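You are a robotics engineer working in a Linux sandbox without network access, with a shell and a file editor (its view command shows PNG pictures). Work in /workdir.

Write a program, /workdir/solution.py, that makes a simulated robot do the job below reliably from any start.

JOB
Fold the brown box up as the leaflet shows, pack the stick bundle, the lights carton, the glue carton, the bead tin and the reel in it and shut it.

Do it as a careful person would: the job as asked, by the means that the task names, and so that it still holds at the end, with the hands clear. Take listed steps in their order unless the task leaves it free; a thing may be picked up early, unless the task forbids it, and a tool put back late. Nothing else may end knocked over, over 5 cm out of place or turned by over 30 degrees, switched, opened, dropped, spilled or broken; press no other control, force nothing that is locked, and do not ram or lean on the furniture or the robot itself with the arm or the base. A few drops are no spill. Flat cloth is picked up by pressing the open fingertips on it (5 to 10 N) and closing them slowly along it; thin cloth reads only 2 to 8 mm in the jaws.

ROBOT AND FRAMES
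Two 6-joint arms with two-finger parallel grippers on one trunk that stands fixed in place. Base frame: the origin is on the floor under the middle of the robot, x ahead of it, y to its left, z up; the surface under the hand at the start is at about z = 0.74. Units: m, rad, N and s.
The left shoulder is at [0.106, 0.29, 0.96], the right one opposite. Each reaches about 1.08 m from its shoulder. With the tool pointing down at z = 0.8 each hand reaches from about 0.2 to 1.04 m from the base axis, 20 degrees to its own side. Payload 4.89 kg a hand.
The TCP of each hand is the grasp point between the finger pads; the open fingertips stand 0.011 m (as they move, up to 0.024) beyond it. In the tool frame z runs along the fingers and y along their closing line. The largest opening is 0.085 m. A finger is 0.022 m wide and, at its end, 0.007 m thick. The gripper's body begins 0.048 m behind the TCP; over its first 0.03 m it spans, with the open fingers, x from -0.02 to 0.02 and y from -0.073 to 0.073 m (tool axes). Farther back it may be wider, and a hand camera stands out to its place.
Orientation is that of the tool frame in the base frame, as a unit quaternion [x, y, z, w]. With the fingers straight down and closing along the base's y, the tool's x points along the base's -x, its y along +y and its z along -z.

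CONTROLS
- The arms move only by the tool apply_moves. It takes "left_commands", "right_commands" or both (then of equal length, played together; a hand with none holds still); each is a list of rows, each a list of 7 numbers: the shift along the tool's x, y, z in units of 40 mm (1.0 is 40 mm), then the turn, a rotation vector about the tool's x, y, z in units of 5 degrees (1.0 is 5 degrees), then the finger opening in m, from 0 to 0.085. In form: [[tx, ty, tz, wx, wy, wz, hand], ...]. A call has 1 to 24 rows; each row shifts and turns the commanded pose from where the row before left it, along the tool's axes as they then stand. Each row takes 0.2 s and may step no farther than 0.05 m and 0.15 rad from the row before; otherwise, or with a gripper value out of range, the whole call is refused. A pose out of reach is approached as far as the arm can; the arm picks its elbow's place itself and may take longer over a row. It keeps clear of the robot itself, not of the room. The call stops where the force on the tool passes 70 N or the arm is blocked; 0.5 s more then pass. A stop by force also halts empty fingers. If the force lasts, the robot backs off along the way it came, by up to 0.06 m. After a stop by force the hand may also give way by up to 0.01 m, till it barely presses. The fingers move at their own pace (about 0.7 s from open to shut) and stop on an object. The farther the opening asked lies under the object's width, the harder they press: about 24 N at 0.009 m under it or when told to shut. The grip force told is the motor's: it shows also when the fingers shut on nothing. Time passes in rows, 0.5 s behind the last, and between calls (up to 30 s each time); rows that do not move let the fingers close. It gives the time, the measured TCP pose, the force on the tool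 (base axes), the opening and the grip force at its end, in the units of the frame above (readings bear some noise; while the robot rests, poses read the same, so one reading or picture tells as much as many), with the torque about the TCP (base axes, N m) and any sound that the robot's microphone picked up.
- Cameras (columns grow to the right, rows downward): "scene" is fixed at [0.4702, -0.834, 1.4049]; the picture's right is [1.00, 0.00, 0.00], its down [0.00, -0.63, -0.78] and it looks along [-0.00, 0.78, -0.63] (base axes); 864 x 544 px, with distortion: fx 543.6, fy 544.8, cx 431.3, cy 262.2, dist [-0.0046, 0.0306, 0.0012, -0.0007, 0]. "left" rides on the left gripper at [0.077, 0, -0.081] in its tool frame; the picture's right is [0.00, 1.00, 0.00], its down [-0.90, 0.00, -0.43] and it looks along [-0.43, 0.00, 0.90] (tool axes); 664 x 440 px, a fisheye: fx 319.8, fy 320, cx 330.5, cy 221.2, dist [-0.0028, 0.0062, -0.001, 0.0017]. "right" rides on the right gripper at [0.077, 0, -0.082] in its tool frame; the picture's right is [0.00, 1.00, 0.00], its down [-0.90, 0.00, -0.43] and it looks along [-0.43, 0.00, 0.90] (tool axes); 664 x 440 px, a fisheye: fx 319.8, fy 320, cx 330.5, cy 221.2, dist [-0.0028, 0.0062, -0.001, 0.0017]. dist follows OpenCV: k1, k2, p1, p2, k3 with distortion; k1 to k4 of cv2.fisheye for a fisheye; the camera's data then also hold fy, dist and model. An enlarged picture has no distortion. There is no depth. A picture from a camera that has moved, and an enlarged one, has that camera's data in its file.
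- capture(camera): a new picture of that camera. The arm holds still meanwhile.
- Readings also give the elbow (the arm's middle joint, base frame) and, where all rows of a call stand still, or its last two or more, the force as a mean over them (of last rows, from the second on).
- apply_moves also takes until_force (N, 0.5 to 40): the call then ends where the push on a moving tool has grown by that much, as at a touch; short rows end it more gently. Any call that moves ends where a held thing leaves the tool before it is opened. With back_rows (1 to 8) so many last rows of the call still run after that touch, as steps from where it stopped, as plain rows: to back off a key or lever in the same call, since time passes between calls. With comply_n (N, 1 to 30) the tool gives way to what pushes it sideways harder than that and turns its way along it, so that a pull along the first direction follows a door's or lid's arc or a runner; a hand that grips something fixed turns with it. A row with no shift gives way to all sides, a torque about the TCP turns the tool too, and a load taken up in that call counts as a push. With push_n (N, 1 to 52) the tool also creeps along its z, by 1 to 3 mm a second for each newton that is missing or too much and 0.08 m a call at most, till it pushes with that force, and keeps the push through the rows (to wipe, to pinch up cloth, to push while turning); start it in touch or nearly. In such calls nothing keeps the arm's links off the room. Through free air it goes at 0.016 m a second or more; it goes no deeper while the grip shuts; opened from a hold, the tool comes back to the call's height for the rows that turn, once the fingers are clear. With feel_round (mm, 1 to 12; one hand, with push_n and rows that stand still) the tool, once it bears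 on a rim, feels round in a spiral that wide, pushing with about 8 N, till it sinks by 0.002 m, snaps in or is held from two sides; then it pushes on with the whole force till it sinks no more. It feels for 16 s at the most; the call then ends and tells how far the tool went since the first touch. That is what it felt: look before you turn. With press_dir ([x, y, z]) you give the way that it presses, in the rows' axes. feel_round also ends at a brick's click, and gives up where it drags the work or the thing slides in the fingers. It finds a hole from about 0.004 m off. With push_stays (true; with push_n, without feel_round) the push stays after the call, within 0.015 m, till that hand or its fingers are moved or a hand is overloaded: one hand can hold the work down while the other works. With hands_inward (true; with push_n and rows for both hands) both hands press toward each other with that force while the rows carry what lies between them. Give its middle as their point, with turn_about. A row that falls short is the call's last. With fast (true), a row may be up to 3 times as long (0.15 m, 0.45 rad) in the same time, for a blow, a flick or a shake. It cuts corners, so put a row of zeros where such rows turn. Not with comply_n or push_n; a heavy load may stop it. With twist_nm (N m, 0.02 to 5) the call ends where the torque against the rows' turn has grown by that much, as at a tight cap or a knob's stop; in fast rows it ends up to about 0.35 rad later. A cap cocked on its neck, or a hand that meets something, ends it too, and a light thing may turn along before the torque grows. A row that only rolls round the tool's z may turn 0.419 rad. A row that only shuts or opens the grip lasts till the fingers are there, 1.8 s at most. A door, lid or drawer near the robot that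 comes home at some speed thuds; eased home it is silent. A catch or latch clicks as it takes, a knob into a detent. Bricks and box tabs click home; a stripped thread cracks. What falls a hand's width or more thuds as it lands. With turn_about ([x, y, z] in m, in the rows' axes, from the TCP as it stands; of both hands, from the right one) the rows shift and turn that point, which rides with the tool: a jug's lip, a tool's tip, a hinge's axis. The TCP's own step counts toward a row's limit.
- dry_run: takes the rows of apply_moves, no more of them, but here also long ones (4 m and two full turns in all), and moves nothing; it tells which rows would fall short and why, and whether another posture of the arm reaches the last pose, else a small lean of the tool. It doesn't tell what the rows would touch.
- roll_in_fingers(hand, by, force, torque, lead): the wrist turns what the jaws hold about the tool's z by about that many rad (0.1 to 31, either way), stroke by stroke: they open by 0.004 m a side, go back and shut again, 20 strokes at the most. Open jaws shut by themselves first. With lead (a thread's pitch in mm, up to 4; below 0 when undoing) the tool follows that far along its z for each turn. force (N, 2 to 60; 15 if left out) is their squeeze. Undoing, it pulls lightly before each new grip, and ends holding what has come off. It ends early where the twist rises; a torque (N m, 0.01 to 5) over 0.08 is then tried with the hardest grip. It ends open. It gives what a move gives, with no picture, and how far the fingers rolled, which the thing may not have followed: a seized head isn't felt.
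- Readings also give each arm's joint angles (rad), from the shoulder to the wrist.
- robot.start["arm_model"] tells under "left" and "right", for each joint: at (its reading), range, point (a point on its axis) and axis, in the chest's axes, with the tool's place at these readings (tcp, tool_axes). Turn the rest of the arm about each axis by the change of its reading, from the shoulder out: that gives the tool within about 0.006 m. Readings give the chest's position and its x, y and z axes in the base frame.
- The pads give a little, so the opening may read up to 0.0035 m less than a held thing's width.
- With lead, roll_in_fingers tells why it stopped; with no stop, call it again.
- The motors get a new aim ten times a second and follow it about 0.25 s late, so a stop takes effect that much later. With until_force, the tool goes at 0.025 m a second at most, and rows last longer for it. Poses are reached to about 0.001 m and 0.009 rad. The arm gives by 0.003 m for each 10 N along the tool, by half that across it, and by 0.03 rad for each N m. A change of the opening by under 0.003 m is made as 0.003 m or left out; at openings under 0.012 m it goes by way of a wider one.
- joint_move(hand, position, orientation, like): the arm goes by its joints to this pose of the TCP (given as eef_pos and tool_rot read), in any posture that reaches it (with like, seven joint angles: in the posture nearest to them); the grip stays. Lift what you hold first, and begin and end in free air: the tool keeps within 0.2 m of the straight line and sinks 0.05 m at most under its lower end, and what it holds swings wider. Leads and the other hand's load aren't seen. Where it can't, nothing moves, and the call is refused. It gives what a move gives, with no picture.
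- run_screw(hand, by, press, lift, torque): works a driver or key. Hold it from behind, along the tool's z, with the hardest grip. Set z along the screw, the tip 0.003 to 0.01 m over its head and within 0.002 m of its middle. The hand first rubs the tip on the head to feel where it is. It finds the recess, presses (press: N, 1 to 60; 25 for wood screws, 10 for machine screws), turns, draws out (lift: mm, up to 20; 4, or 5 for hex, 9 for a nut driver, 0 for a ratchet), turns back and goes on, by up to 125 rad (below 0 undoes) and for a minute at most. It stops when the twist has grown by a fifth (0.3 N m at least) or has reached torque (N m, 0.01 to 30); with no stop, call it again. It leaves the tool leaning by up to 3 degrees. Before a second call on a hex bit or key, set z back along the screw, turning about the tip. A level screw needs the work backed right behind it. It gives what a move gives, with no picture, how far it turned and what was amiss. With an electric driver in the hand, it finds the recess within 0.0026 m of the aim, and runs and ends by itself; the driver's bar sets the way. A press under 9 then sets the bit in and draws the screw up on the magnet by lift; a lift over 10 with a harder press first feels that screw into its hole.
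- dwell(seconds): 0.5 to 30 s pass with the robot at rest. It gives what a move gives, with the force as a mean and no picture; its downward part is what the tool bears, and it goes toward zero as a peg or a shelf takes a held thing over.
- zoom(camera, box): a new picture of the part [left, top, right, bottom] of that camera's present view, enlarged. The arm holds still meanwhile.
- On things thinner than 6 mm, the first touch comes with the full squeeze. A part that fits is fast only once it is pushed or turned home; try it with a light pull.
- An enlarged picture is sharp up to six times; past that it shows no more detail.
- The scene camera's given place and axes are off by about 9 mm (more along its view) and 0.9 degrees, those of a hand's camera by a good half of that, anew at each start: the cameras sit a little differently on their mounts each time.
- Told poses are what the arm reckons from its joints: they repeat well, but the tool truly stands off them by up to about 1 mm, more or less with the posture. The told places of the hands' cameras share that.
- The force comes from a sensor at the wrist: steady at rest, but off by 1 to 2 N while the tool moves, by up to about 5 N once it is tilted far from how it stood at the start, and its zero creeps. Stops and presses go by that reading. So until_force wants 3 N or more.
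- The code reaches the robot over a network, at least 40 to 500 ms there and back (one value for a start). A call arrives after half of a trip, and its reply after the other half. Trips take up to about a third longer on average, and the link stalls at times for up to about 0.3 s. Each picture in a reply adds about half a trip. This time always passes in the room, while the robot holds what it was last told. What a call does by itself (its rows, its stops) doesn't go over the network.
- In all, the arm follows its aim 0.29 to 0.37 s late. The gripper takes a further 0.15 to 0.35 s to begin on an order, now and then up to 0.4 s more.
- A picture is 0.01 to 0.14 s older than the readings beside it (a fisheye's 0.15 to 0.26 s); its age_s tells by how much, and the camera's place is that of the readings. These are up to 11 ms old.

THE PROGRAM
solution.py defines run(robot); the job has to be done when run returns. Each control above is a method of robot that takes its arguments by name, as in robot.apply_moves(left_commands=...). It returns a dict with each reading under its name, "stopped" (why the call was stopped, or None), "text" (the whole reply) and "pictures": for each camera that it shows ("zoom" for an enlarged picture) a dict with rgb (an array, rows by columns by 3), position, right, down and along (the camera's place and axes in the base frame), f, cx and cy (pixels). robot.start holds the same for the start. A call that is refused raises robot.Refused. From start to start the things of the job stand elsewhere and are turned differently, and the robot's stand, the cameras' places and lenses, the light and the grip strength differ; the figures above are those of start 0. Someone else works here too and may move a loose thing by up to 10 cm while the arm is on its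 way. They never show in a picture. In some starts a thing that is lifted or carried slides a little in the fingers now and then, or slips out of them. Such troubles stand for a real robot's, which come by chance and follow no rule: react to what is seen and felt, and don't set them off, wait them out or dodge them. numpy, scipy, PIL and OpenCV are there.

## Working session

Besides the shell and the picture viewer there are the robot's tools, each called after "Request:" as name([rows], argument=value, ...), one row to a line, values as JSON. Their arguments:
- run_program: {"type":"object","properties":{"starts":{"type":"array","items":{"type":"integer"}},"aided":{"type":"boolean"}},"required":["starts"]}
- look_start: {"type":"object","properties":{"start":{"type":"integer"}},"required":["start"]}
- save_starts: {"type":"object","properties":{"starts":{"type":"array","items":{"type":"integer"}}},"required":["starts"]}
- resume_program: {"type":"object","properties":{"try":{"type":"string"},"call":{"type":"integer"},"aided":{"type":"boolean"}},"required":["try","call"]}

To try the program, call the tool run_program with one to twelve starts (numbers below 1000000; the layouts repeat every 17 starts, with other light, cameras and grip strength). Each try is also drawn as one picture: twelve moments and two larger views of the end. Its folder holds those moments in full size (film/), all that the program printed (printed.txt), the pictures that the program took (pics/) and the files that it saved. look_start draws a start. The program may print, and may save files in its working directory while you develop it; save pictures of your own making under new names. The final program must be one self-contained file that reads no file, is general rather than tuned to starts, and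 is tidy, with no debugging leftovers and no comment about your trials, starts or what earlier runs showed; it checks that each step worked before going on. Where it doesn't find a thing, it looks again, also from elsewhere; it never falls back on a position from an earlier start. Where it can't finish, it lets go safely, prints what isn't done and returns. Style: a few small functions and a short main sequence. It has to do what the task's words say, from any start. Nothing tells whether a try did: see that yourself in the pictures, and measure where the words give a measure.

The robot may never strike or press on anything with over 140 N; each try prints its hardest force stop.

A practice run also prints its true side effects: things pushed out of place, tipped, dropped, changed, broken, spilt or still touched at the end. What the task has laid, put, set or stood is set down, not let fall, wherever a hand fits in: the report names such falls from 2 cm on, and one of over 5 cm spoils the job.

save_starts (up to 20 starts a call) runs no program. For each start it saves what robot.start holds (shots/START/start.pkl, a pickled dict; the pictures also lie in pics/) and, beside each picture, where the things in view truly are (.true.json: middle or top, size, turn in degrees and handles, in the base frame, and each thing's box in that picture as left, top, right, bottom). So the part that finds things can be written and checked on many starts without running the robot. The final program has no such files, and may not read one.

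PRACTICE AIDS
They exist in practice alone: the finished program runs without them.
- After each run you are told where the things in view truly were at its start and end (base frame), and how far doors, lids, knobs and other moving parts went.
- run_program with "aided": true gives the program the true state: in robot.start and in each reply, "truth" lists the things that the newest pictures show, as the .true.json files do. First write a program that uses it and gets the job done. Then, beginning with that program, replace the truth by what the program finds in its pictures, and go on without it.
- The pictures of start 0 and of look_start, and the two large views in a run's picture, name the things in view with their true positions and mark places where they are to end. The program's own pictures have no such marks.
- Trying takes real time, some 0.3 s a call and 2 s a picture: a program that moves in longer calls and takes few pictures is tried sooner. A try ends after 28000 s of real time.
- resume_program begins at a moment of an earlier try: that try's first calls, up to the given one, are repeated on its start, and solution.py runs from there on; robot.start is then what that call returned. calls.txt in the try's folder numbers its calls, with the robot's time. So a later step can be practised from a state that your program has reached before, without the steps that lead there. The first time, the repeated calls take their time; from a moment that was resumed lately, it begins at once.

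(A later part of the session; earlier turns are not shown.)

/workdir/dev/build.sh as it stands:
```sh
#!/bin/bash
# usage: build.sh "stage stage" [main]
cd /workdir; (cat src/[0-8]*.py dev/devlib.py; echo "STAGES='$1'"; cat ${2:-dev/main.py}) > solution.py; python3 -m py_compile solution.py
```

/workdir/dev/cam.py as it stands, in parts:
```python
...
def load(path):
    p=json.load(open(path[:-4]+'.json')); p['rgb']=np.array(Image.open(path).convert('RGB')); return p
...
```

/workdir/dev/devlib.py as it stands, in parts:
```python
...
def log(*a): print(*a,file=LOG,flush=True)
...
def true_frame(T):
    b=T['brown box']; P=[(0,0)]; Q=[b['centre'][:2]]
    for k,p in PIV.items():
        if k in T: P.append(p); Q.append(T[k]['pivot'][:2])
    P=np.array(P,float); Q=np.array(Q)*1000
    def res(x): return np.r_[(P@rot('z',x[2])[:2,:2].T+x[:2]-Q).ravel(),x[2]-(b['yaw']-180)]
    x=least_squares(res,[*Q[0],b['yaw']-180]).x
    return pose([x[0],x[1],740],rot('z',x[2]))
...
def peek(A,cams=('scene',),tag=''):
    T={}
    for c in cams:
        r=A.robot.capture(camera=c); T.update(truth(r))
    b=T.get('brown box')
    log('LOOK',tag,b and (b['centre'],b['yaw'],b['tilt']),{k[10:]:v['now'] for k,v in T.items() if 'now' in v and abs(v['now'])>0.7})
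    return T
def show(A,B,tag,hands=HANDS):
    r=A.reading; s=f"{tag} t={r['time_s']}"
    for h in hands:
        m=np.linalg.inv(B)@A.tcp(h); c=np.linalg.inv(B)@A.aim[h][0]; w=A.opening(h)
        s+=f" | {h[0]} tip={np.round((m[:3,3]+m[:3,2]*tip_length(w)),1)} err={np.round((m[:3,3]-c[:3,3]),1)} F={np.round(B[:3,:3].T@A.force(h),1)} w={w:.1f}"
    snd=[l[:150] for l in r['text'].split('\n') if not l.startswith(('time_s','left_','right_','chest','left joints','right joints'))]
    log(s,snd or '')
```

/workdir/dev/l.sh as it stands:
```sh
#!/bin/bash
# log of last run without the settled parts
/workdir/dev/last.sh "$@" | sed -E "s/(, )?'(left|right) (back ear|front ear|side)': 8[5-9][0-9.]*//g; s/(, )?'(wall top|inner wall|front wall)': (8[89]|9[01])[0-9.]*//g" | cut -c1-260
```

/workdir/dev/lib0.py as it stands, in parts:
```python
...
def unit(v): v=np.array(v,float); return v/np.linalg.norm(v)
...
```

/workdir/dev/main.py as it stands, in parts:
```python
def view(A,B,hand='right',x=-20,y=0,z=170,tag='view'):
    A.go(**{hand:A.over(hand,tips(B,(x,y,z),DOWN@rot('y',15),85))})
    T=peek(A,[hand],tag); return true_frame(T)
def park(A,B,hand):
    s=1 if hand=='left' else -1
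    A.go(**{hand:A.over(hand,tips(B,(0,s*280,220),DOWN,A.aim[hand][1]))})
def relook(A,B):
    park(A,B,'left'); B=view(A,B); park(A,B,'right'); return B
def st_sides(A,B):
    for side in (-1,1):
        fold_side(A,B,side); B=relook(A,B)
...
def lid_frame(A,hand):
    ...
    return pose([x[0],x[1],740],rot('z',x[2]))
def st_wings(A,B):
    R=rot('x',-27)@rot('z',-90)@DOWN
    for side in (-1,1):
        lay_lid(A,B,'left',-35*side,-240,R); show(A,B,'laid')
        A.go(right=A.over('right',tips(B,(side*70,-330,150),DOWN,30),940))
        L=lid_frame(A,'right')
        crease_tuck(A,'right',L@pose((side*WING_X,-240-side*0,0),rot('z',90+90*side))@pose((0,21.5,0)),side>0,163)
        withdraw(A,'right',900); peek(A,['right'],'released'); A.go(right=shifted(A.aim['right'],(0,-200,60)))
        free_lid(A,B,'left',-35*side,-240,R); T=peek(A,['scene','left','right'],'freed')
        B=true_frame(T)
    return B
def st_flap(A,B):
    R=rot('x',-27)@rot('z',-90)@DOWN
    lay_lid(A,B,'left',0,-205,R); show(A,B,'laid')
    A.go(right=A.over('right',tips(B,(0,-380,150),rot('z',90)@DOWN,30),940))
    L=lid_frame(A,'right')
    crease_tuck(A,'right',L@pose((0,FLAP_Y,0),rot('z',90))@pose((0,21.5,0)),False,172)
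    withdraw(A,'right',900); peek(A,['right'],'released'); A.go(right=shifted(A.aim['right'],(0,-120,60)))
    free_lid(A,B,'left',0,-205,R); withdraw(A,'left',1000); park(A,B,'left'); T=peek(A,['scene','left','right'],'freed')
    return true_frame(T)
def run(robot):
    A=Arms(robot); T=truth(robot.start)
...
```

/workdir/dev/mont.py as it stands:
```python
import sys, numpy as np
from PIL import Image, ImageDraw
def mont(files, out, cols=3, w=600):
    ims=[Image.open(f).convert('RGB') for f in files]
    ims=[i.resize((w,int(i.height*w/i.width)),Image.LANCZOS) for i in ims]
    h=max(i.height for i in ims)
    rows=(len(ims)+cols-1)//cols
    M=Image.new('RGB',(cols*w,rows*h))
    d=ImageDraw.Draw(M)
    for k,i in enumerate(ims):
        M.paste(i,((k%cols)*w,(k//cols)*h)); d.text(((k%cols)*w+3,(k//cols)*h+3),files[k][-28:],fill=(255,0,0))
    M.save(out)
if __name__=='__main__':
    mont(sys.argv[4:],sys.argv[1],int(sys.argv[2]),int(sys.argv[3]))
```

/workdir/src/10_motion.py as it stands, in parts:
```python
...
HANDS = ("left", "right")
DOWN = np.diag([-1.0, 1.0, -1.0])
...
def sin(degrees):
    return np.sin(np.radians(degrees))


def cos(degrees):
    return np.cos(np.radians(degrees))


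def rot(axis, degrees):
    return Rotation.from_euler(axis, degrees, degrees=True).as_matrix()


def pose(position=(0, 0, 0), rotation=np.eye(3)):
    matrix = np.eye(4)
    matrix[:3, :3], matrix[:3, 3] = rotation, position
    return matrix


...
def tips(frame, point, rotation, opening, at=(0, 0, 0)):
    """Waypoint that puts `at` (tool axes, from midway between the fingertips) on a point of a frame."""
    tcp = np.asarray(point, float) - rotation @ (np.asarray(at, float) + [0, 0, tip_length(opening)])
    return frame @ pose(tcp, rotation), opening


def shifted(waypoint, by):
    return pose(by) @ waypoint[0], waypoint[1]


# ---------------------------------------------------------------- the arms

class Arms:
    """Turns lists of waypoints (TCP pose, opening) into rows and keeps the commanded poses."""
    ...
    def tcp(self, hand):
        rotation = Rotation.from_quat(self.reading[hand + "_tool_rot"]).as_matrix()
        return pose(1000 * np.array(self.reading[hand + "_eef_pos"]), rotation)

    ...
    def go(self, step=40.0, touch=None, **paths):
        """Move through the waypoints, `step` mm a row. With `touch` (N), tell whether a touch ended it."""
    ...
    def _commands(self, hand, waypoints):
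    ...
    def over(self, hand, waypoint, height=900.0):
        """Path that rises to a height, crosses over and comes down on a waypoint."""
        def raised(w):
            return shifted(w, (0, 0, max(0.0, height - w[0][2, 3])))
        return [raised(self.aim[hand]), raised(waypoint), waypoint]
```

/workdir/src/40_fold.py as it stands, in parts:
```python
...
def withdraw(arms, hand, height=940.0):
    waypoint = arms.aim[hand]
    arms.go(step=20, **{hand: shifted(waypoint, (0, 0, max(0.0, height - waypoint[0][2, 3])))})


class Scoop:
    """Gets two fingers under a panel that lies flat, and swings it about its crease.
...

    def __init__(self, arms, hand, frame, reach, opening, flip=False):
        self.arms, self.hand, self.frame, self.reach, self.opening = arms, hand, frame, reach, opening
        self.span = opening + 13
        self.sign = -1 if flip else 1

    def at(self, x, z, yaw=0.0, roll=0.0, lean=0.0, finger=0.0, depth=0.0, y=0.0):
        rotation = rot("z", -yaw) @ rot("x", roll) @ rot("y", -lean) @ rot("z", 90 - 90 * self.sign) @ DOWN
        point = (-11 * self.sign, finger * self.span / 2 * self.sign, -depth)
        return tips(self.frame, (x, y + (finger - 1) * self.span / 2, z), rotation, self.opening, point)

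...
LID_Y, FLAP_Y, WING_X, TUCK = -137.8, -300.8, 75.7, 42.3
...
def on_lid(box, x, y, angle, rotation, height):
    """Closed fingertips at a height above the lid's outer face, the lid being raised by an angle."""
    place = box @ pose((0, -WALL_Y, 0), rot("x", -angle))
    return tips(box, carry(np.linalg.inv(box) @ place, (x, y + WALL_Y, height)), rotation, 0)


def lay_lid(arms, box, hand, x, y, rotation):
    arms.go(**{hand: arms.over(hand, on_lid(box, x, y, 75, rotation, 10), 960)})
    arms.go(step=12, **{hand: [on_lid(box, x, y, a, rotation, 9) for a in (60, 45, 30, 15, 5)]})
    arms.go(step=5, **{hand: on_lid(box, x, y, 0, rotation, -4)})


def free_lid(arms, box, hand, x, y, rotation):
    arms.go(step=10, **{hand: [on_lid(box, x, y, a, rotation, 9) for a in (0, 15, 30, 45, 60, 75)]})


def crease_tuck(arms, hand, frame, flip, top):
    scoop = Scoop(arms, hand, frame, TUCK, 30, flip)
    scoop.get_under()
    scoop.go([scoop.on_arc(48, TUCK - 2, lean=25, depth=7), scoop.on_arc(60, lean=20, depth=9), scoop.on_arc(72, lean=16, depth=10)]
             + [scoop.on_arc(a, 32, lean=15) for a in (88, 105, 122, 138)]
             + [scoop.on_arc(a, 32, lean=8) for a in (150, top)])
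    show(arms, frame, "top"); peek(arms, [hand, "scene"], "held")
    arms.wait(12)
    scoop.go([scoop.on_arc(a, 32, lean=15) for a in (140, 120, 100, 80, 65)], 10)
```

View /workdir/start0/pics/000_scene.png

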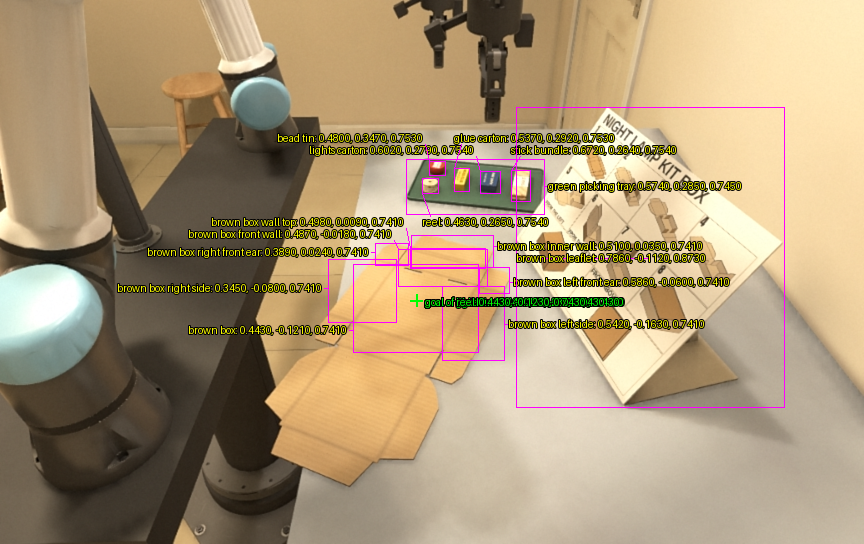

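```bash
cd /workdir && cat runs/022_start10/log.txt | cut -c1-400 | tail -30; cat dev/last.sh; ls runs/022_start10 runs/022_start10/pics | head -50; python3 -c "
import pickle
s=pickle.load(open('shots/10/start.pkl','rb'))
print(s.keys())
import pprint
pprint.pprint(s['arm_model'])
"
```

```text
LOOK  ([0.468, -0.131, 0.741], -179.0, 0) {'lid flap': 1.4, 'lid': 3.0, 'wall top': 88.6, 'front wall': 89.4, 'inner wall': 90.6, 'back wall': 40.5}
===== wings t 397.0
laid t=407.6 | l tip=[  34.2 -239.     7.4] err=[-0.8  1.2 11.3] F=[-4.1  4.6 19.7] w=0.0 | r tip=[   2.5 -329.7  238.6] err=[-0.4  0.3  0.4] F=[ 0.   1.2 -0.7] w=29.9 
LOOK lid ([0.468, -0.146, 0.789], -179.0, 33) {'lid flap': 1.4, 'back wall': 33.2, 'left back ear': 86.3, 'right back ear': 86.7, 'left side': 89.4, 'right side': 89.4}
lid [0.469, -0.27, 0.741] [-1.0, -0.01, 0.0] [0.47, -0.351, 0.741]
lid flap [0.471, -0.433, 0.741] [-1.0, -0.01, 0.0] [0.471, -0.454, 0.742]
left lid wing [0.547, -0.351, 0.741] [0.01, -1.0, 0.0] [0.567, -0.354, 0.741]
right lid wing [0.393, -0.352, 0.741] [-0.01, 1.0, 0.0] [0.373, -0.355, 0.741]
lidframe [ 467.31 -132.22    0.7 ]
edge t=416.5 | r tip=[-55.3 -20.8  -0.1] err=[-3.8 -0.1  0.7] F=[-9.1 -1.3  3.2] w=29.9 
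edge t=417.4 | r tip=[-55.  -20.6  -0.1] err=[-4.3  0.1  0.7] F=[-11.2  -1.9   5.7] w=29.9 
REACH ["right hand out of reach, approached as far as the arm can: row 4 (row 4: the arm would meet the robot's body; short by 0.001 m and 0.087 rad)"]
#!/bin/bash
# usage: last.sh [npics] [cols] [width]
d=$(ls -d /workdir/runs/* | tail -1); cat $d/log.txt
[ -n "$1" ] && python3 /workdir/dev/mont.py /workdir/dev/m.png ${2:-3} ${3:-500} $(ls $d/pics/*.png | grep -v /000_ | tail -$1)
true
runs/022_start10:
calls.txt
film
film.png
log.txt
pics
printed.txt
solution.py

runs/022_start10/pics:
221_scene.json
221_scene.png
222_left.json
222_left.png
223_right.json
223_right.png
228_right.json
228_right.png
229_scene.json
229_scene.png
dict_keys(['stopped', 'text', 'time_s', 'left_eef_pos', 'left_tool_rot', 'left_force', 'left_torque', 'left_width', 'left_grasp_force', 'left_joint angles', 'left_elbow', 'right_eef_pos', 'right_tool_rot', 'right_force', 'right_torque', 'right_width', 'right_grasp_force', 'right_joint angles', 'right_elbow', 'chest position', 'chest axes', 'pictures', 'arm_model'])
{'left': {'at': [-0.24679, 0.11798, 0.0, 1.70606, 1.82404, 1.5708, -0.24679],
          'axis': [[0.0, 0.0, -1.0],
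                   [-0.2442, 0.9697, 0.0],
                   [0.0, 0.0, 0.0],
                   [-0.2442, 0.9697, 0.0],
                   [0.2442, -0.9697, 0.0],
                   [0.9697, 0.2442, 0.0001],
                   [-0.0001, 0.0, 1.0]],
          'point': [[0.06, 0.42, 0.0],
                    [0.0937, 0.2862, 0.0],
                    [0.0937, 0.2862, 0.0],
                    [0.1102, 0.4254, 0.422],
                    [0.4782, 0.5181, 0.3238],
                    [0.5093, 0.395, 0.3238],
                    [0.6062, 0.4194, 0.2238]],
          'range': [[-2.96706, 2.96706],
                    [-1.65806, 1.95477],
                    [0.0, 0.0],
                    [0.03491, 2.86234],
                    [-1.15192, 4.76475],
                    [-2.96706, 2.96706],
                    [-3.05433, 3.05433]],
          'slides': [False, False, False, False, False, False, False],
          'tcp': [0.6062, 0.4194, 0.0818],
          'tool_axes': [[-1.0, 0.0001, -0.0001],
                        [0.0001, 1.0, 0.0],
                        [0.0001, 0.0, -1.0]]},
 'right': {'at': [0.28152, 0.17104, 0.0, 1.74585, 1.91759, 1.57027, 0.28152],
           'axis': [[0.0, 0.0, 1.0],
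                    [-0.2779, 0.9606, 0.0],
                    [0.0, 0.0, 0.0],
                    [-0.2779, 0.9606, 0.0],
                    [0.2779, -0.9606, 0.0],
                    [-0.9606, -0.2779, -0.0006],
                    [0.0005, 0.0006, -1.0]],
           'point': [[0.06, -0.42, 0.0],
                     [0.0217, -0.2874, 0.0],
                     [0.0217, -0.2874, 0.0],
                     [0.1276, -0.3932, 0.4188],
                     [0.4818, -0.2907, 0.2858],
                     [0.4465, -0.1687, 0.2858],
                     [0.5426, -0.1409, 0.1858]],
           'range': [[-2.96706, 2.96706],
                     [-1.65806, 1.95477],
                     [0.0, 0.0],
                     [0.03491, 2.86234],
                     [-1.15192, 4.76475],
                     [-2.96706, 2.96706],
                     [-3.05433, 3.05433]],
           'slides': [False, False, False, False, False, False, False],
           'tcp': [0.5427, -0.1408, 0.0438],
           'tool_axes': [[-1.0, -0.0001, -0.0005],
                         [-0.0001, 1.0, 0.0006],
                         [0.0005, 0.0006, -1.0]]}}
```

```bash
cd /workdir && cat > dev/probe.py <<'EOF'
import re
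def rows_to(A,hand,ways):
    return A._commands(hand,ways)
def run(robot):
    A=Arms(robot)
    A.go(left=(pose((400,560,1000),DOWN),30),right=(pose((550,-350,950),DOWN),30))
    I=np.eye(4)
    first=True
    for hand in ('right',):
      for name,R in [('down cam-x',DOWN),('down cam+x',rot('z',-170)@DOWN),('lean27 cam-x',rot('y',-27)@DOWN),('lean27 cam+x',rot('y',-27)@rot('z',-175)@DOWN),('lean27 cam-y',rot('y',-27)@rot('z',90)@DOWN),
                   ('z45 lean27',rot('z',45)@rot('y',-27)@DOWN),('z90 lean27',rot('z',90)@rot('y',-27)@DOWN),('z-30 lean27',rot('z',-30)@rot('y',-27)@DOWN)]:
        out=[]
        for y in (100,0,-100,-200,-300,-400,-500,-600,-700):
            xs=list(range(560,119,-20))
            ways=[tips(I,(x,y,745),R,30) for x in xs]
            r=robot.dry_run(**{hand+'_commands':A._commands(hand,ways)})
            if first: log(r.keys(), r['text']); first=False
            m=re.search(r'row (\d+)',r['text'].split('out of reach')[-1]) if 'short' in r['text'] else None
            out.append((y,xs[int(m.group(1))-1] if m else None))
            if y==-300: log('   ',r['text'][:400])
        log(hand,name,out)
EOF
dev/build.sh "" dev/probe.py
```

```text
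(no output)
```

Request:
run_program(starts=[10])

```text
start 10: the program ran to its end; ended at 7 s after 73 calls; force stops 0; side effects: none; picture: runs/023_start10/film.png
truly, at the start (base frame, m): brown box middle [0.464, -0.13, 0.741], turned 179.0 degrees; stick bundle middle [0.568, 0.344, 0.754], turned -45.0 degrees; brown box inside top [0.464, -0.132, 0.743], turned 179.0 degrees; lights carton middle [0.517, 0.293, 0.754], turned -45.0 degrees; glue carton middle [0.471, 0.246, 0.753], turned -45.0 degrees; bead tin middle [0.394, 0.228, 0.753], turned -45.0 degrees; reel middle [0.454, 0.169, 0.754], turned -45.0 degrees; brown box left side middle [0.571, -0.131, 0.741], turned to -0.0 degrees (shut 90.0, open 0.0); brown box left back ear middle [0.57, -0.243, 0.741], turned to 0.0 degrees (shut 90.0, open 0.0); brown box left front ear middle [0.572, -0.019, 0.741], turned to -0.0 degrees (shut 90.0, open 0.0); brown box back wall middle [0.463, -0.242, 0.741], turned to -0.0 degrees (shut 90.0, open 0.0); brown box leaflet middle [0.779, -0.181, 0.873], turned -104.0 degrees; brown box front wall middle [0.465, -0.018, 0.741], turned to -0.0 degrees (shut 90.0, open 0.0); brown box wall top middle [0.465, 0.011, 0.741], turned to -0.0 degrees (shut 90.0, open 0.0); brown box right side middle [0.356, -0.129, 0.741], turned to -0.0 degrees (shut 90.0, open 0.0); brown box inner wall middle [0.465, 0.04, 0.741], turned to -0.0 degrees (shut 90.0, open 0.0)
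truly, at the end (base frame, m): brown box middle [0.464, -0.13, 0.741], turned 179.0 degrees; stick bundle middle [0.568, 0.344, 0.754], turned -45.0 degrees; brown box inside top [0.464, -0.132, 0.743], turned 179.0 degrees; lights carton middle [0.517, 0.293, 0.754], turned -45.0 degrees; glue carton middle [0.471, 0.246, 0.753], turned -45.0 degrees; bead tin middle [0.394, 0.228, 0.753], turned -45.0 degrees; reel middle [0.454, 0.169, 0.754], turned -45.0 degrees; brown box left lid wing middle [0.558, -0.354, 0.741], turned to 0.0 degrees (shut 90.0, open 0.0); brown box lid middle [0.461, -0.349, 0.741], turned to 0.0 degrees (shut 90.0, open 0.0); brown box left back ear middle [0.57, -0.243, 0.741], turned to 0.0 degrees (shut 90.0, open 0.0); brown box lid flap middle [0.46, -0.452, 0.741], turned to 0.0 degrees (shut 90.0, open 0.0); brown box back wall middle [0.463, -0.242, 0.741], turned to -0.0 degrees (shut 90.0, open 0.0); brown box right lid wing middle [0.365, -0.352, 0.741], turned to 0.0 degrees (shut 90.0, open 0.0); brown box left side middle [0.571, -0.131, 0.741], turned to -0.0 degrees (shut 90.0, open 0.0); brown box right back ear middle [0.356, -0.241, 0.741], turned to 0.0 degrees (shut 90.0, open 0.0); brown box leaflet middle [0.779, -0.181, 0.873], turned -104.0 degrees
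truly, parts that move: brown box left side turns from 90 (shut) to 0 (open) degrees: -0 at the start, -0 to -0 on the way, -0 at the end; brown box left back ear turns from 90 (shut) to 0 (open) degrees: 0 at the start, 0 to 0 on the way, 0 at the end; brown box left front ear turns from 90 (shut) to 0 (open) degrees: -0 at the start, -0 to -0 on the way, -0 at the end; brown box back wall turns from 90 (shut) to 0 (open) degrees: -0 at the start, -0 to -0 on the way, -0 at the end; brown box front wall turns from 90 (shut) to 0 (open) degrees: -0 at the start, -0 to -0 on the way, -0 at the end; brown box wall top turns from 90 (shut) to 0 (open) degrees: -0 at the start, -0 to -0 on the way, -0 at the end; brown box right side turns from 90 (shut) to 0 (open) degrees: -0 at the start, -0 to -0 on the way, -0 at the end; brown box inner wall turns from 90 (shut) to 0 (open) degrees: -0 at the start, -0 to -0 on the way, -0 at the end
```

```bash
cd /workdir && dev/last.sh
```

```text
dict_keys(['stopped', 'text', 'right hand would fall short', 'pictures']) right hand would fall short: row 21, 22, 23 (row 21: the arm would meet the robot's body; short by 0.019 m and 0.0 rad; no clear posture reaches the last pose from here)
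    right hand would fall short: row 14, 15, 16, 17, 18, 19, 20, 21, 22, 23 (row 14: the arm would meet the robot's body; short by 0.006 m and 0.0 rad; no clear posture reaches the last pose from here)
right down cam-x [(100, 160), (0, 160), (-100, 160), (-200, 220), (-300, 300), (-400, 320), (-500, 300), (-600, 260), (-700, None)]
    right hand would fall short: row 14, 15, 16, 17, 18, 19, 20, 21, 22, 23 (row 14: the arm would meet the robot's body; short by 0.006 m and 0.0 rad; no clear posture reaches the last pose from here)
right down cam+x [(100, 560), (0, 560), (-100, 560), (-200, 560), (-300, 300), (-400, 320), (-500, 300), (-600, 260), (-700, None)]
    right hand would fall short: row 8, 9, 10, 11, 12, 13, 14, 15, 16, 17, 18, 19, 20, 21, 22, 23 (row 8: the arm would meet the robot's body; short by 0.004 m and 0.0 rad; no clear posture reaches the last pose from here)
right lean27 cam-x [(100, 200), (0, 200), (-100, 200), (-200, 340), (-300, 420), (-400, 440), (-500, 440), (-600, 380), (-700, None)]
    right hand would fall short: row 8, 9, 10, 11, 12, 13, 14, 15, 16, 17, 18, 19, 20, 21, 22, 23 (row 8: the arm would meet the robot's body; short by 0.004 m and 0.0 rad; no clear posture reaches the last pose from here)
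right lean27 cam+x [(100, 560), (0, 560), (-100, 560), (-200, 560), (-300, 420), (-400, 440), (-500, 440), (-600, 380), (-700, None)]
    right hand would fall short: row 8, 9, 10, 11, 12, 13, 14, 15, 16, 17, 18, 19, 20, 21, 22, 23 (row 8: the arm would meet the robot's body; short by 0.004 m and 0.0 rad; no clear posture reaches the last pose from here)
right lean27 cam-y [(100, 260), (0, 260), (-100, 260), (-200, 340), (-300, 420), (-400, 440), (-500, 440), (-600, 380), (-700, 320)]
    right hand would fall short: row 8, 9, 10, 11, 12, 13, 14, 15, 16, 17, 18, 19, 20, 21, 22, 23 (row 8: the arm would meet the robot's body; short by 0.007 m and 0.0 rad; no clear posture reaches the last pose from here)
right z45 lean27 [(100, 240), (0, 240), (-100, 260), (-200, 380), (-300, 420), (-400, 400), (-500, 360), (-600, None), (-700, None)]
    right hand would fall short: row 13, 14, 15, 16, 17, 18, 19, 20, 21, 22, 23 (row 13: the arm would meet the robot's body; short by 0.016 m and 0.0 rad; no clear posture reaches the last pose from here)
right z90 lean27 [(100, 200), (0, 200), (-100, 260), (-200, 300), (-300, 320), (-400, 300), (-500, 220), (-600, 200), (-700, 220)]
    right hand would fall short: row 11, 12, 13, 14, 15, 16, 17, 18, 19, 20, 21, 22, 23 (row 11: the arm would meet the robot's body; short by 0.017 m and 0.0 rad; no clear posture reaches the last pose from here)
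right z-30 lean27 [(100, 220), (0, 220), (-100, 220), (-200, 220), (-300, 360), (-400, 420), (-500, 420), (-600, 400), (-700, 320)]
```

```bash
cd /workdir
python3 - <<'EOF'
import re
s=open('src/40_fold.py').read()
s=s.replace('''def __init__(self, arms, hand, frame, reach, opening, flip=False):''','''def __init__(self, arms, hand, frame, reach, opening, flip=False, most_lean=90):
        self.most_lean = most_lean''')
s=s.replace('''rot("y", -lean) @ rot("z", 90 - 90 * self.sign)''','''rot("y", -min(lean, self.most_lean)) @ rot("z", 90 - 90 * self.sign)''')
s=s.replace('''scoop = Scoop(arms, hand, frame, TUCK, 30, flip)''','''scoop = Scoop(arms, hand, frame, TUCK, 30, flip, 0)''')
open('src/40_fold.py','w').write(s)
EOF
dev/build.sh "wings flap"
```

```text
(no output)
```

Request:
resume_program(try="020_start10", call=180, aided=true)

```text
start 10: the program crashed; ended at 469 s after 38 calls; force stops 0; side effects: kit box lid is still touched; kit box left dust is still touched; picture: runs/024_start10/film.png
truly, at the start (base frame, m): brown box middle [0.464, -0.13, 0.741], turned 179.0 degrees; stick bundle middle [0.568, 0.344, 0.754], turned -45.0 degrees; brown box inside top [0.464, -0.132, 0.743], turned 179.0 degrees; lights carton middle [0.517, 0.293, 0.754], turned -45.0 degrees; glue carton middle [0.471, 0.246, 0.753], turned -45.0 degrees; bead tin middle [0.394, 0.228, 0.753], turned -45.0 degrees; reel middle [0.454, 0.169, 0.754], turned -45.0 degrees; brown box left side middle [0.571, -0.131, 0.741], turned to -0.0 degrees (shut 90.0, open 0.0); brown box left back ear middle [0.57, -0.243, 0.741], turned to 0.0 degrees (shut 90.0, open 0.0); brown box left front ear middle [0.572, -0.019, 0.741], turned to -0.0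 degrees (shut 90.0, open 0.0); brown box back wall middle [0.463, -0.242, 0.741], turned to -0.0 degrees (shut 90.0, open 0.0); brown box leaflet middle [0.779, -0.181, 0.873], turned -104.0 degrees; brown box front wall middle [0.465, -0.018, 0.741], turned to -0.0 degrees (shut 90.0, open 0.0); brown box wall top middle [0.465, 0.011, 0.741], turned to -0.0 degrees (shut 90.0, open 0.0); brown box right side middle [0.356, -0.129, 0.741], turned to -0.0 degrees (shut 90.0, open 0.0); brown box inner wall middle [0.465, 0.04, 0.741], turned to -0.0 degrees (shut 90.0, open 0.0)
truly, at the end (base frame, m): brown box middle [0.47, -0.147, 0.789], turned -179.0 degrees; stick bundle middle [0.568, 0.344, 0.754], turned -45.0 degrees; brown box inside top [0.47, -0.15, 0.79], turned -179.0 degrees; lights carton middle [0.517, 0.293, 0.754], turned -45.0 degrees; glue carton middle [0.471, 0.246, 0.753], turned -45.0 degrees; reel middle [0.454, 0.169, 0.754], turned -45.0 degrees; brown box right lid wing middle [0.397, -0.356, 0.761], turned to 95.3 degrees (shut 90.0, open 0.0); brown box left lid wing middle [0.569, -0.355, 0.744], turned to 6.0 degrees (shut 90.0, open 0.0); brown box lid middle [0.472, -0.352, 0.741], turned to 0.1 degrees (shut 90.0, open 0.0); brown box lid flap middle [0.473, -0.455, 0.742], turned to 1.3 degrees (shut 90.0, open 0.0); brown box back wall middle [0.471, -0.245, 0.741], turned to 33.3 degrees (shut 90.0, open 0.0); brown box right back ear middle [0.417, -0.233, 0.764], turned to 86.7 degrees (shut 90.0, open 0.0); brown box left back ear middle [0.524, -0.232, 0.764], turned to 86.3 degrees (shut 90.0, open 0.0); brown box left side middle [0.552, -0.161, 0.811], turned to 89.3 degrees (shut 90.0, open 0.0); brown box right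 side middle [0.388, -0.162, 0.811], turned to 89.3 degrees (shut 90.0, open 0.0); brown box leaflet middle [0.779, -0.181, 0.873], turned -104.0 degrees
truly, parts that move: brown box left side turns from 90 (shut) to 0 (open) degrees: -0 at the start, -0 to 89.4 on the way, 89.3 at the end; brown box left back ear turns from 90 (shut) to 0 (open) degrees: 0 at the start, 0 to 86.9 on the way, 86.3 at the end; brown box left front ear turns from 90 (shut) to 0 (open) degrees: -0 at the start, -0 to -0 on the way, -0 at the end; brown box back wall turns from 90 (shut) to 0 (open) degrees: -0 at the start, -0 to 40.5 on the way, 33.3 at the end; brown box front wall turns from 90 (shut) to 0 (open) degrees: -0 at the start, -0 to 89.4 on the way, 89.4 at the end; brown box wall top turns from 90 (shut) to 0 (open) degrees: -0 at the start, -0 to 88.6 on the way, 88.6 at the end; brown box right side turns from 90 (shut) to 0 (open) degrees: -0 at the start, -0 to 89.4 on the way, 89.3 at the end; brown box inner wall turns from 90 (shut) to 0 (open) degrees: -0 at the start, -0 to 90.6 on the way, 90.6 at the end
Traceback (most recent call last):
  File "solution.py", line 423, in run
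    log('=====',st,'t',A.reading['time_s']); B=globals()['st_'+st](A,B)
                                               ~~~~~~~~~~~~~~~~~~~^^^^^
  File "solution.py", line 403, in st_wings
    crease_tuck(A,'right',L@pose((side*WING_X,-240-side*0,0),rot('z',90+90*side))@pose((0,21.5,0)),side>0,163)
    ~~~~~~~~~~~^^^^^^^^^^^^^^^^^^^^^^^^^^^^^^^^^^^^^^^^^^^^^^^^^^^^^^^^^^^^^^^^^^^^^^^^^^^^^^^^^^^^^^^^^^^^^^^
  File "solution.py", line 325, in crease_tuck
    scoop.get_under()
    ~~~~~~~~~~~~~~~^^
  File "solution.py", line 191, in get_under
    self.go([self.at(x, -0.8 + 7.5 * k / 2, roll=roll * k / 2, **first) for k in (1, 2)]
    ~~~~~~~^^^^^^^^^^^^^^^^^^^^^^^^^^^^^^^^^^^^^^^^^^^^^^^^^^^^^^^^^^^^^^^^^^^^^^^^^^^^^
  File "solution.py", line 172, in go
    self.arms.go(step=step, **{self.hand: path})
    ~~~~~~~~~~~~^^^^^^^^^^^^^^^^^^^^^^^^^^^^^^^^
  File "solution.py", line 88, in go
    raise Failed("a pose was out of the arm's reach")
<run_path>.Failed: a pose was out of the arm's reach
```

```bash
cd /workdir && dev/l.sh 12 4 450
```

```text
LOOK  ([0.468, -0.131, 0.741], -179.0, 0) {'lid flap': 1.4, 'lid': 3.0, 'back wall': 40.5}
===== wings t 397.0
laid t=407.6 | l tip=[  33.7 -239.6    7.4] err=[-1.3  0.6 11.3] F=[-3.5  4.5 19.9] w=0.0 | r tip=[   2.5 -329.7  238.6] err=[-0.4  0.3  0.4] F=[-0.2  1.2 -0.1] w=29.9 
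LOOK lid ([0.468, -0.146, 0.789], -179.0, 33) {'lid flap': 1.4, 'back wall': 33.3}
lid [0.469, -0.27, 0.741] [-1.0, -0.01, 0.0] [0.47, -0.351, 0.741]
lid flap [0.471, -0.433, 0.741] [-1.0, -0.01, 0.0] [0.471, -0.454, 0.742]
left lid wing [0.547, -0.351, 0.741] [0.01, -1.0, 0.0] [0.567, -0.354, 0.741]
right lid wing [0.393, -0.352, 0.741] [-0.01, 1.0, 0.0] [0.373, -0.355, 0.741]
lidframe [ 467.31 -132.22    0.7 ]
edge t=417.2 | r tip=[-55.3 -20.9  -0.1] err=[-3.8 -0.2  0.7] F=[-12.3  -0.    7.3] w=29.9 
under t=418.7 | r tip=[-53.8 -23.4   3.5] err=[-3.1 -1.2 -0.7] F=[-10.5   0.1  -1.2] w=29.9 
lifted t=420.2 | r tip=[-50.9 -24.2  13.9] err=[-2.3 -0.5 -1.5] F=[-6.1 -1.4 -3. ] w=29.9 
LOOK lifted ([0.47, -0.147, 0.789], -179.0, 33) {'right lid wing': 23.3, 'lid flap': 1.4, 'back wall': 33.3}
top t=425.1 | l tip=[112.2 -20.5   7.3] err=[ 0.6  0.4 11.2] F=[ 0.5  1.6 19. ] w=0.0 | r tip=[ 18.  -22.1  13.6] err=[ 0.3 -0.6  1.3] F=[ 0.2 -0.4  5.2] w=30.2 
LOOK held ([0.47, -0.147, 0.789], -179.0, 33) {'right lid wing': 158.6, 'lid flap': 1.4, 'back wall': 33.3}
LOOK released ([0.47, -0.147, 0.789], -179.0, 33) {'lid flap': 1.4, 'right lid wing': 95.3, 'back wall': 33.3}
LOOK freed ([0.47, -0.147, 0.789], -179.0, 33) {, 'back wall': 33.3, 'right lid wing': 95.3, 'lid flap': 1.4}
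laid t=459.9 | l tip=[ -36.4 -238.9    7.3] err=[-1.3  1.3 11.2] F=[-4.8  5.5 19.5] w=0.0 | r tip=[-106.8 -425.8  196.2] err=[ 0.  -0.2 -0.1] F=[0.2 0.5 0.2] w=29.9 
LOOK lid ([0.47, -0.147, 0.789], -179.0, 33) {'right lid wing': 95.3, 'lid flap': 1.3, 'back wall': 33.3}
lid [0.471, -0.27, 0.741] [-1.0, -0.01, 0.0] [0.472, -0.352, 0.741]
lid flap [0.473, -0.433, 0.741] [-1.0, -0.01, 0.0] [0.474, -0.454, 0.742]
left lid wing [0.549, -0.351, 0.741] [0.01, -1.0, 0.0] [0.569, -0.354, 0.742]
right lid wing [0.395, -0.353, 0.741] [-0.01, 1.0, 0.0] [0.397, -0.356, 0.761]
lidframe [ 469.31 -132.22    0.7 ]
edge t=467.7 | r tip=[-56.6 -20.1   0.5] err=[-4.9  0.6  1.3] F=[-15.   -0.6  -0.1] w=29.9 
REACH ['right hand out of reach, approached as far as the arm can: row 2 (row 2: the arm would meet the other arm; short by 0.002 m and 0.07 rad)']
```

```bash
cd /workdir
python3 - <<'EOF'
s=open('src/10_motion.py').read()
s=s.replace('''# ---------------------------------------------------------------- the arms
''','''def unit(vector):
    return vector / np.linalg.norm(vector, axis=-1, keepdims=True)


def posture(hand, matrix):
    """For TCP poses: the wrist's distance from the arm's base axis, the arm's stretch and its last joint's angle."""
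    side = 1 if hand == "left" else -1
    wrist = matrix[..., :3, 3] - 242 * matrix[..., :3, 2] - (60, 420 * side, 960)
    radius = np.hypot(wrist[..., 0], wrist[..., 1])
    heading = np.arctan2(wrist[..., 1], wrist[..., 0]) + side * np.arcsin(np.minimum(134 / radius, 1))
    across = np.stack([-np.sin(heading), np.cos(heading), 0 * heading], -1)
    axis = unit(np.cross(across, matrix[..., :3, 2]))
    stretch = np.linalg.norm(wrist + 134 * side * across + 100 * axis, axis=-1)
    twist = np.arctan2((axis * matrix[..., :3, 1]).sum(-1), (axis * matrix[..., :3, 0]).sum(-1))
    return radius, stretch, np.degrees(twist)


# ---------------------------------------------------------------- the arms
''')
s=s.replace('''        return [raised(self.aim[hand]), raised(waypoint), waypoint]''','''        (start, opening), goal = raised(self.aim[hand]), raised(waypoint)
        half = Rotation.from_matrix(start[:3, :3].T @ goal[0][:3, :3]) ** 0.5
        middle = pose((start[:3, 3] + goal[0][:3, 3]) / 2, start[:3, :3] @ half.as_matrix())
        if abs(posture(hand, middle)[2] - (posture(hand, start)[2] + posture(hand, goal[0])[2]) / 2) > 90:
            middle = middle @ pose(rotation=rot("z", 180))
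        return [(start, opening), (middle, opening), goal, waypoint]''')
open('src/10_motion.py','w').write(s)
s=open('dev/main.py').read()
s=s.replace("@pose((0,21.5,0)),side>0,163)","@pose((0,21.5,0)),False,163)")
s=s.replace('''def run(robot):''','''def st_none(A,B): return B
def run(robot):''')
s=s.replace("        B=true_frame(T)\n    return B\ndef st_flap","        B=L\n    return B\ndef st_flap")
s=s.replace("    return true_frame(T)\ndef st_none","    return L\ndef st_none")
open('dev/main.py','w').write(s)
EOF
cat > /tmp/t.py <<'EOF'
import pickle,sys
exec(open('/workdir/src/10_motion.py').read())
for n in (0,10,3):
    s=pickle.load(open(f'/workdir/shots/{n}/start.pkl','rb'))
    class R: start=s
    A=Arms(R)
    for h in HANDS:
        j=s[h+'_joint angles']; print(h,posture(h,A.tcp(h)),np.degrees(j[-1]), np.sqrt(425**2+392**2+2*425*392*np.cos(j[3])), s['chest position'])
EOF
python3 /tmp/t.py; dev/build.sh "wings flap"
```

```text
left (np.float64(425.26971441662766), np.float64(410.7796118184215), np.float64(-19.403960792106215)) -19.423269254934908 410.69410502275025 [0.0001, 0.0001, 0.9601]
right (np.float64(628.2980951200258), np.float64(626.2677313242391), np.float64(-24.958009950034484)) 24.98095986770389 626.5485587823107 [0.0001, 0.0001, 0.9601]
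left (np.float64(546.2004485534591), np.float64(537.9484182803641), np.float64(-14.127977024365304)) -14.094761760218251 537.6301016412684 [0.0002, 0.0001, 0.96]
right (np.float64(557.6306394021045), np.float64(525.7016483536138), np.float64(-16.141259519769175)) 16.100114043176134 525.8683013910064 [0.0002, 0.0001, 0.96]
left (np.float64(466.67206901634904), np.float64(439.5621383964965), np.float64(-13.849513595532816)) -13.922874421679005 439.899355788994 [-0.0, 0.0001, 0.9599]
right (np.float64(634.8450379697343), np.float64(622.0776439792916), np.float64(-25.86811285236461)) 25.89769233991321 622.6040126838806 [-0.0, 0.0001, 0.9599]
```

Request:
resume_program(try="020_start10", call=180, aided=true)

```text
start 10: the program crashed; ended at 474 s after 39 calls; force stops 0; side effects: kit box lid is still touched; kit box left dust is still touched; picture: runs/025_start10/film.png
truly, at the start (base frame, m): brown box middle [0.464, -0.13, 0.741], turned 179.0 degrees; stick bundle middle [0.568, 0.344, 0.754], turned -45.0 degrees; brown box inside top [0.464, -0.132, 0.743], turned 179.0 degrees; lights carton middle [0.517, 0.293, 0.754], turned -45.0 degrees; glue carton middle [0.471, 0.246, 0.753], turned -45.0 degrees; bead tin middle [0.394, 0.228, 0.753], turned -45.0 degrees; reel middle [0.454, 0.169, 0.754], turned -45.0 degrees; brown box left side middle [0.571, -0.131, 0.741], turned to -0.0 degrees (shut 90.0, open 0.0); brown box left back ear middle [0.57, -0.243, 0.741], turned to 0.0 degrees (shut 90.0, open 0.0); brown box left front ear middle [0.572, -0.019, 0.741], turned to -0.0 degrees (shut 90.0, open 0.0); brown box back wall middle [0.463, -0.242, 0.741], turned to -0.0 degrees (shut 90.0, open 0.0); brown box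 leaflet middle [0.779, -0.181, 0.873], turned -104.0 degrees; brown box front wall middle [0.465, -0.018, 0.741], turned to -0.0 degrees (shut 90.0, open 0.0); brown box wall top middle [0.465, 0.011, 0.741], turned to -0.0 degrees (shut 90.0, open 0.0); brown box right side middle [0.356, -0.129, 0.741], turned to -0.0 degrees (shut 90.0, open 0.0); brown box inner wall middle [0.465, 0.04, 0.741], turned to -0.0 degrees (shut 90.0, open 0.0)
truly, at the end (base frame, m): brown box middle [0.47, -0.148, 0.789], turned -179.0 degrees; stick bundle middle [0.568, 0.344, 0.754], turned -45.0 degrees; brown box inside top [0.47, -0.15, 0.79], turned -179.0 degrees; reel middle [0.454, 0.169, 0.754], turned -45.0 degrees; brown box right lid wing middle [0.397, -0.357, 0.761], turned to 95.2 degrees (shut 90.0, open 0.0); brown box left lid wing middle [0.569, -0.355, 0.743], turned to 4.1 degrees (shut 90.0, open 0.0); brown box lid middle [0.472, -0.353, 0.741], turned to 0.1 degrees (shut 90.0, open 0.0); brown box lid flap middle [0.473, -0.455, 0.742], turned to 1.3 degrees (shut 90.0, open 0.0); brown box back wall middle [0.471, -0.246, 0.741], turned to 33.4 degrees (shut 90.0, open 0.0); brown box right back ear middle [0.418, -0.233, 0.764], turned to 86.7 degrees (shut 90.0, open 0.0); brown box left back ear middle [0.524, -0.233, 0.764], turned to 86.3 degrees (shut 90.0, open 0.0); brown box right side middle [0.388, -0.163, 0.811], turned to 89.3 degrees (shut 90.0, open 0.0); brown box left side middle [0.552, -0.161, 0.811], turned to 89.3 degrees (shut 90.0, open 0.0); brown box leaflet middle [0.781, -0.181, 0.873], turned -104.0 degrees
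truly, parts that move: brown box left side turns from 90 (shut) to 0 (open) degrees: -0 at the start, -0 to 89.4 on the way, 89.3 at the end; brown box left back ear turns from 90 (shut) to 0 (open) degrees: 0 at the start, 0 to 86.9 on the way, 86.3 at the end; brown box left front ear turns from 90 (shut) to 0 (open) degrees: -0 at the start, -0 to -0 on the way, -0 at the end; brown box back wall turns from 90 (shut) to 0 (open) degrees: -0 at the start, -0 to 40.5 on the way, 33.4 at the end; brown box front wall turns from 90 (shut) to 0 (open) degrees: -0 at the start, -0 to 89.4 on the way, 89.4 at the end; brown box wall top turns from 90 (shut) to 0 (open) degrees: -0 at the start, -0 to 88.6 on the way, 88.6 at the end; brown box right side turns from 90 (shut) to 0 (open) degrees: -0 at the start, -0 to 89.4 on the way, 89.3 at the end; brown box inner wall turns from 90 (shut) to 0 (open) degrees: -0 at the start, -0 to 90.6 on the way, 90.6 at the end
Traceback (most recent call last):
  File "solution.py", line 446, in run
    log('=====',st,'t',A.reading['time_s']); B=globals()['st_'+st](A,B)
                                               ~~~~~~~~~~~~~~~~~~~^^^^^
  File "solution.py", line 425, in st_wings
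    crease_tuck(A,'right',L@pose((side*WING_X,-240-side*0,0),rot('z',90+90*side))@pose((0,21.5,0)),False,163)
    ~~~~~~~~~~~^^^^^^^^^^^^^^^^^^^^^^^^^^^^^^^^^^^^^^^^^^^^^^^^^^^^^^^^^^^^^^^^^^^^^^^^^^^^^^^^^^^^^^^^^^^^^^
  File "solution.py", line 347, in crease_tuck
    scoop.get_under()
    ~~~~~~~~~~~~~~~^^
  File "solution.py", line 213, in get_under
    self.go([self.at(x, -0.8 + 7.5 * k / 2, roll=roll * k / 2, **first) for k in (1, 2)]
    ~~~~~~~^^^^^^^^^^^^^^^^^^^^^^^^^^^^^^^^^^^^^^^^^^^^^^^^^^^^^^^^^^^^^^^^^^^^^^^^^^^^^
  File "solution.py", line 194, in go
    self.arms.go(step=step, **{self.hand: path})
    ~~~~~~~~~~~~^^^^^^^^^^^^^^^^^^^^^^^^^^^^^^^^
  File "solution.py", line 105, in go
    raise Failed("a pose was out of the arm's reach")
<run_path>.Failed: a pose was out of the arm's reach
```

```bash
cd /workdir && dev/l.sh 12 4 450 | grep -v "^lid \|^left lid\|^right lid"
```

```text
LOOK  ([0.468, -0.131, 0.741], -179.0, 0) {'lid flap': 1.4, 'lid': 3.0, 'back wall': 40.5}
===== wings t 397.0
laid t=407.6 | l tip=[  33.5 -238.9    7.2] err=[-1.4  1.1 11.2] F=[-5.3  6.4 20.5] w=0.0 | r tip=[   2.4 -329.7  238.7] err=[-0.5  0.3  0.5] F=[ 0.1  1.3 -0.2] w=29.9 
LOOK lid ([0.468, -0.146, 0.789], -179.0, 33) {'lid flap': 1.4, 'back wall': 33.4}
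lidframe [ 467.31 -132.22    0.7 ]
edge t=417.4 | r tip=[-55.1 -21.5  -0.3] err=[-3.6 -0.8  0.5] F=[-12.1  -0.4   5.9] w=29.9 
under t=418.9 | r tip=[-53.9 -23.3   3.6] err=[-3.2 -1.1 -0.7] F=[-9.3 -1.8 -1.9] w=30.2 
lifted t=420.4 | r tip=[-50.7 -24.1  14.4] err=[-2.1 -0.4 -1. ] F=[-5.8 -1.8 -3.2] w=29.9 
LOOK lifted ([0.47, -0.147, 0.789], -179.0, 33) {'right lid wing': 24.8, 'lid flap': 1.4, 'back wall': 33.4}
top t=425.2 | l tip=[112.4 -20.3   7.3] err=[ 0.8  0.4 11.2] F=[ 0.9  2.7 19.7] w=0.0 | r tip=[ 18.1 -22.1  13.6] err=[ 0.5 -0.7  1.3] F=[-0.9  0.9  4.5] w=30.2 
LOOK held ([0.47, -0.147, 0.789], -179.0, 33) {'right lid wing': 158.6, 'lid flap': 1.4, 'back wall': 33.4}
LOOK released ([0.47, -0.147, 0.789], -179.0, 33) {'lid flap': 1.4, 'right lid wing': 95.3, 'back wall': 33.4}
LOOK freed ([0.47, -0.147, 0.789], -179.0, 33) {, 'back wall': 33.4, 'right lid wing': 95.3, 'lid flap': 1.4}
laid t=460.0 | l tip=[ -35.8 -238.9    7.2] err=[-0.8  1.1 11.2] F=[-3.7  6.1 20.6] w=0.0 | r tip=[-105.3 -440.4  196. ] err=[ 0.3 -0.4 -0.3] F=[0.2 0.5 0.4] w=29.9 
LOOK lid ([0.47, -0.147, 0.789], -179.0, 33) {'right lid wing': 95.2, 'lid flap': 1.3, 'back wall': 33.4}
lidframe [ 468.46 -133.24    1.05]
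edge t=472.6 | r tip=[-56.3 -19.7   0.1] err=[-4.7  1.   0.9] F=[-13.6   0.5   1.8] w=29.9 
REACH ['right hand out of reach, approached as far as the arm can: row 2 (row 2: joint 6 at its end (1 is at the shoulder); short by 0.004 m and 0.087 rad)']
```

```bash
cd /workdir && python3 - <<'EOF'
s=open('src/40_fold.py').read()
s=s.replace('''    arms.go(step=5, **{hand: on_lid(box, x, y, 0, rotation, -4)})
''','''    arms.go(step=5, **{hand: on_lid(box, x, y, 0, rotation, -9)})
''')
open('src/40_fold.py','w').write(s)
s=open('dev/main.py').read()
a=s.index('def st_wings'); b=s.index('def st_none')
s=s[:a]+'''def st_wings(A,B):
    for side in (1,-1):
        R=rot('x',-27)@rot('z',-90)@DOWN if side<0 else rot('x',-22)@rot('y',-25)@DOWN
        lay_lid(A,B,'left',-25*side,-235,R); show(A,B,'laid')
        A.go(right=A.over('right',tips(B,(side*70,-330,150),DOWN,30),940))
        L=lid_frame(A,'right')
        crease_tuck(A,'right',L@pose((side*WING_X,-240-side*0,0),rot('z',90+90*side))@pose((0,21.5,0)),side>0,163)
        withdraw(A,'right',900); peek(A,['right'],'released'); A.go(right=shifted(A.aim['right'],(0,-200,60)))
        free_lid(A,B,'left',-25*side,-235,R); T=peek(A,['scene','left','right'],'freed')
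        B=L
    return B
def st_flap(A,B):
    R=rot('x',-27)@rot('z',-90)@DOWN
    lay_lid(A,B,'left',0,-195,R); show(A,B,'laid')
    A.go(right=A.over('right',tips(B,(0,-380,150),rot('z',90)@DOWN,30),940))
    L=lid_frame(A,'right')
    crease_tuck(A,'right',L@pose((0,FLAP_Y,0),rot('z',90))@pose((0,21.5,0)),False,174)
    withdraw(A,'right',900); peek(A,['right'],'released'); A.go(right=shifted(A.aim['right'],(0,-120,60)))
    free_lid(A,B,'left',0,-195,R); withdraw(A,'left',1000); park(A,B,'left'); T=peek(A,['scene','left','right'],'freed')
    return L
'''+s[b:]
open('dev/main.py','w').write(s)
EOF
dev/build.sh "wings flap"
```

```text
(no output)
```

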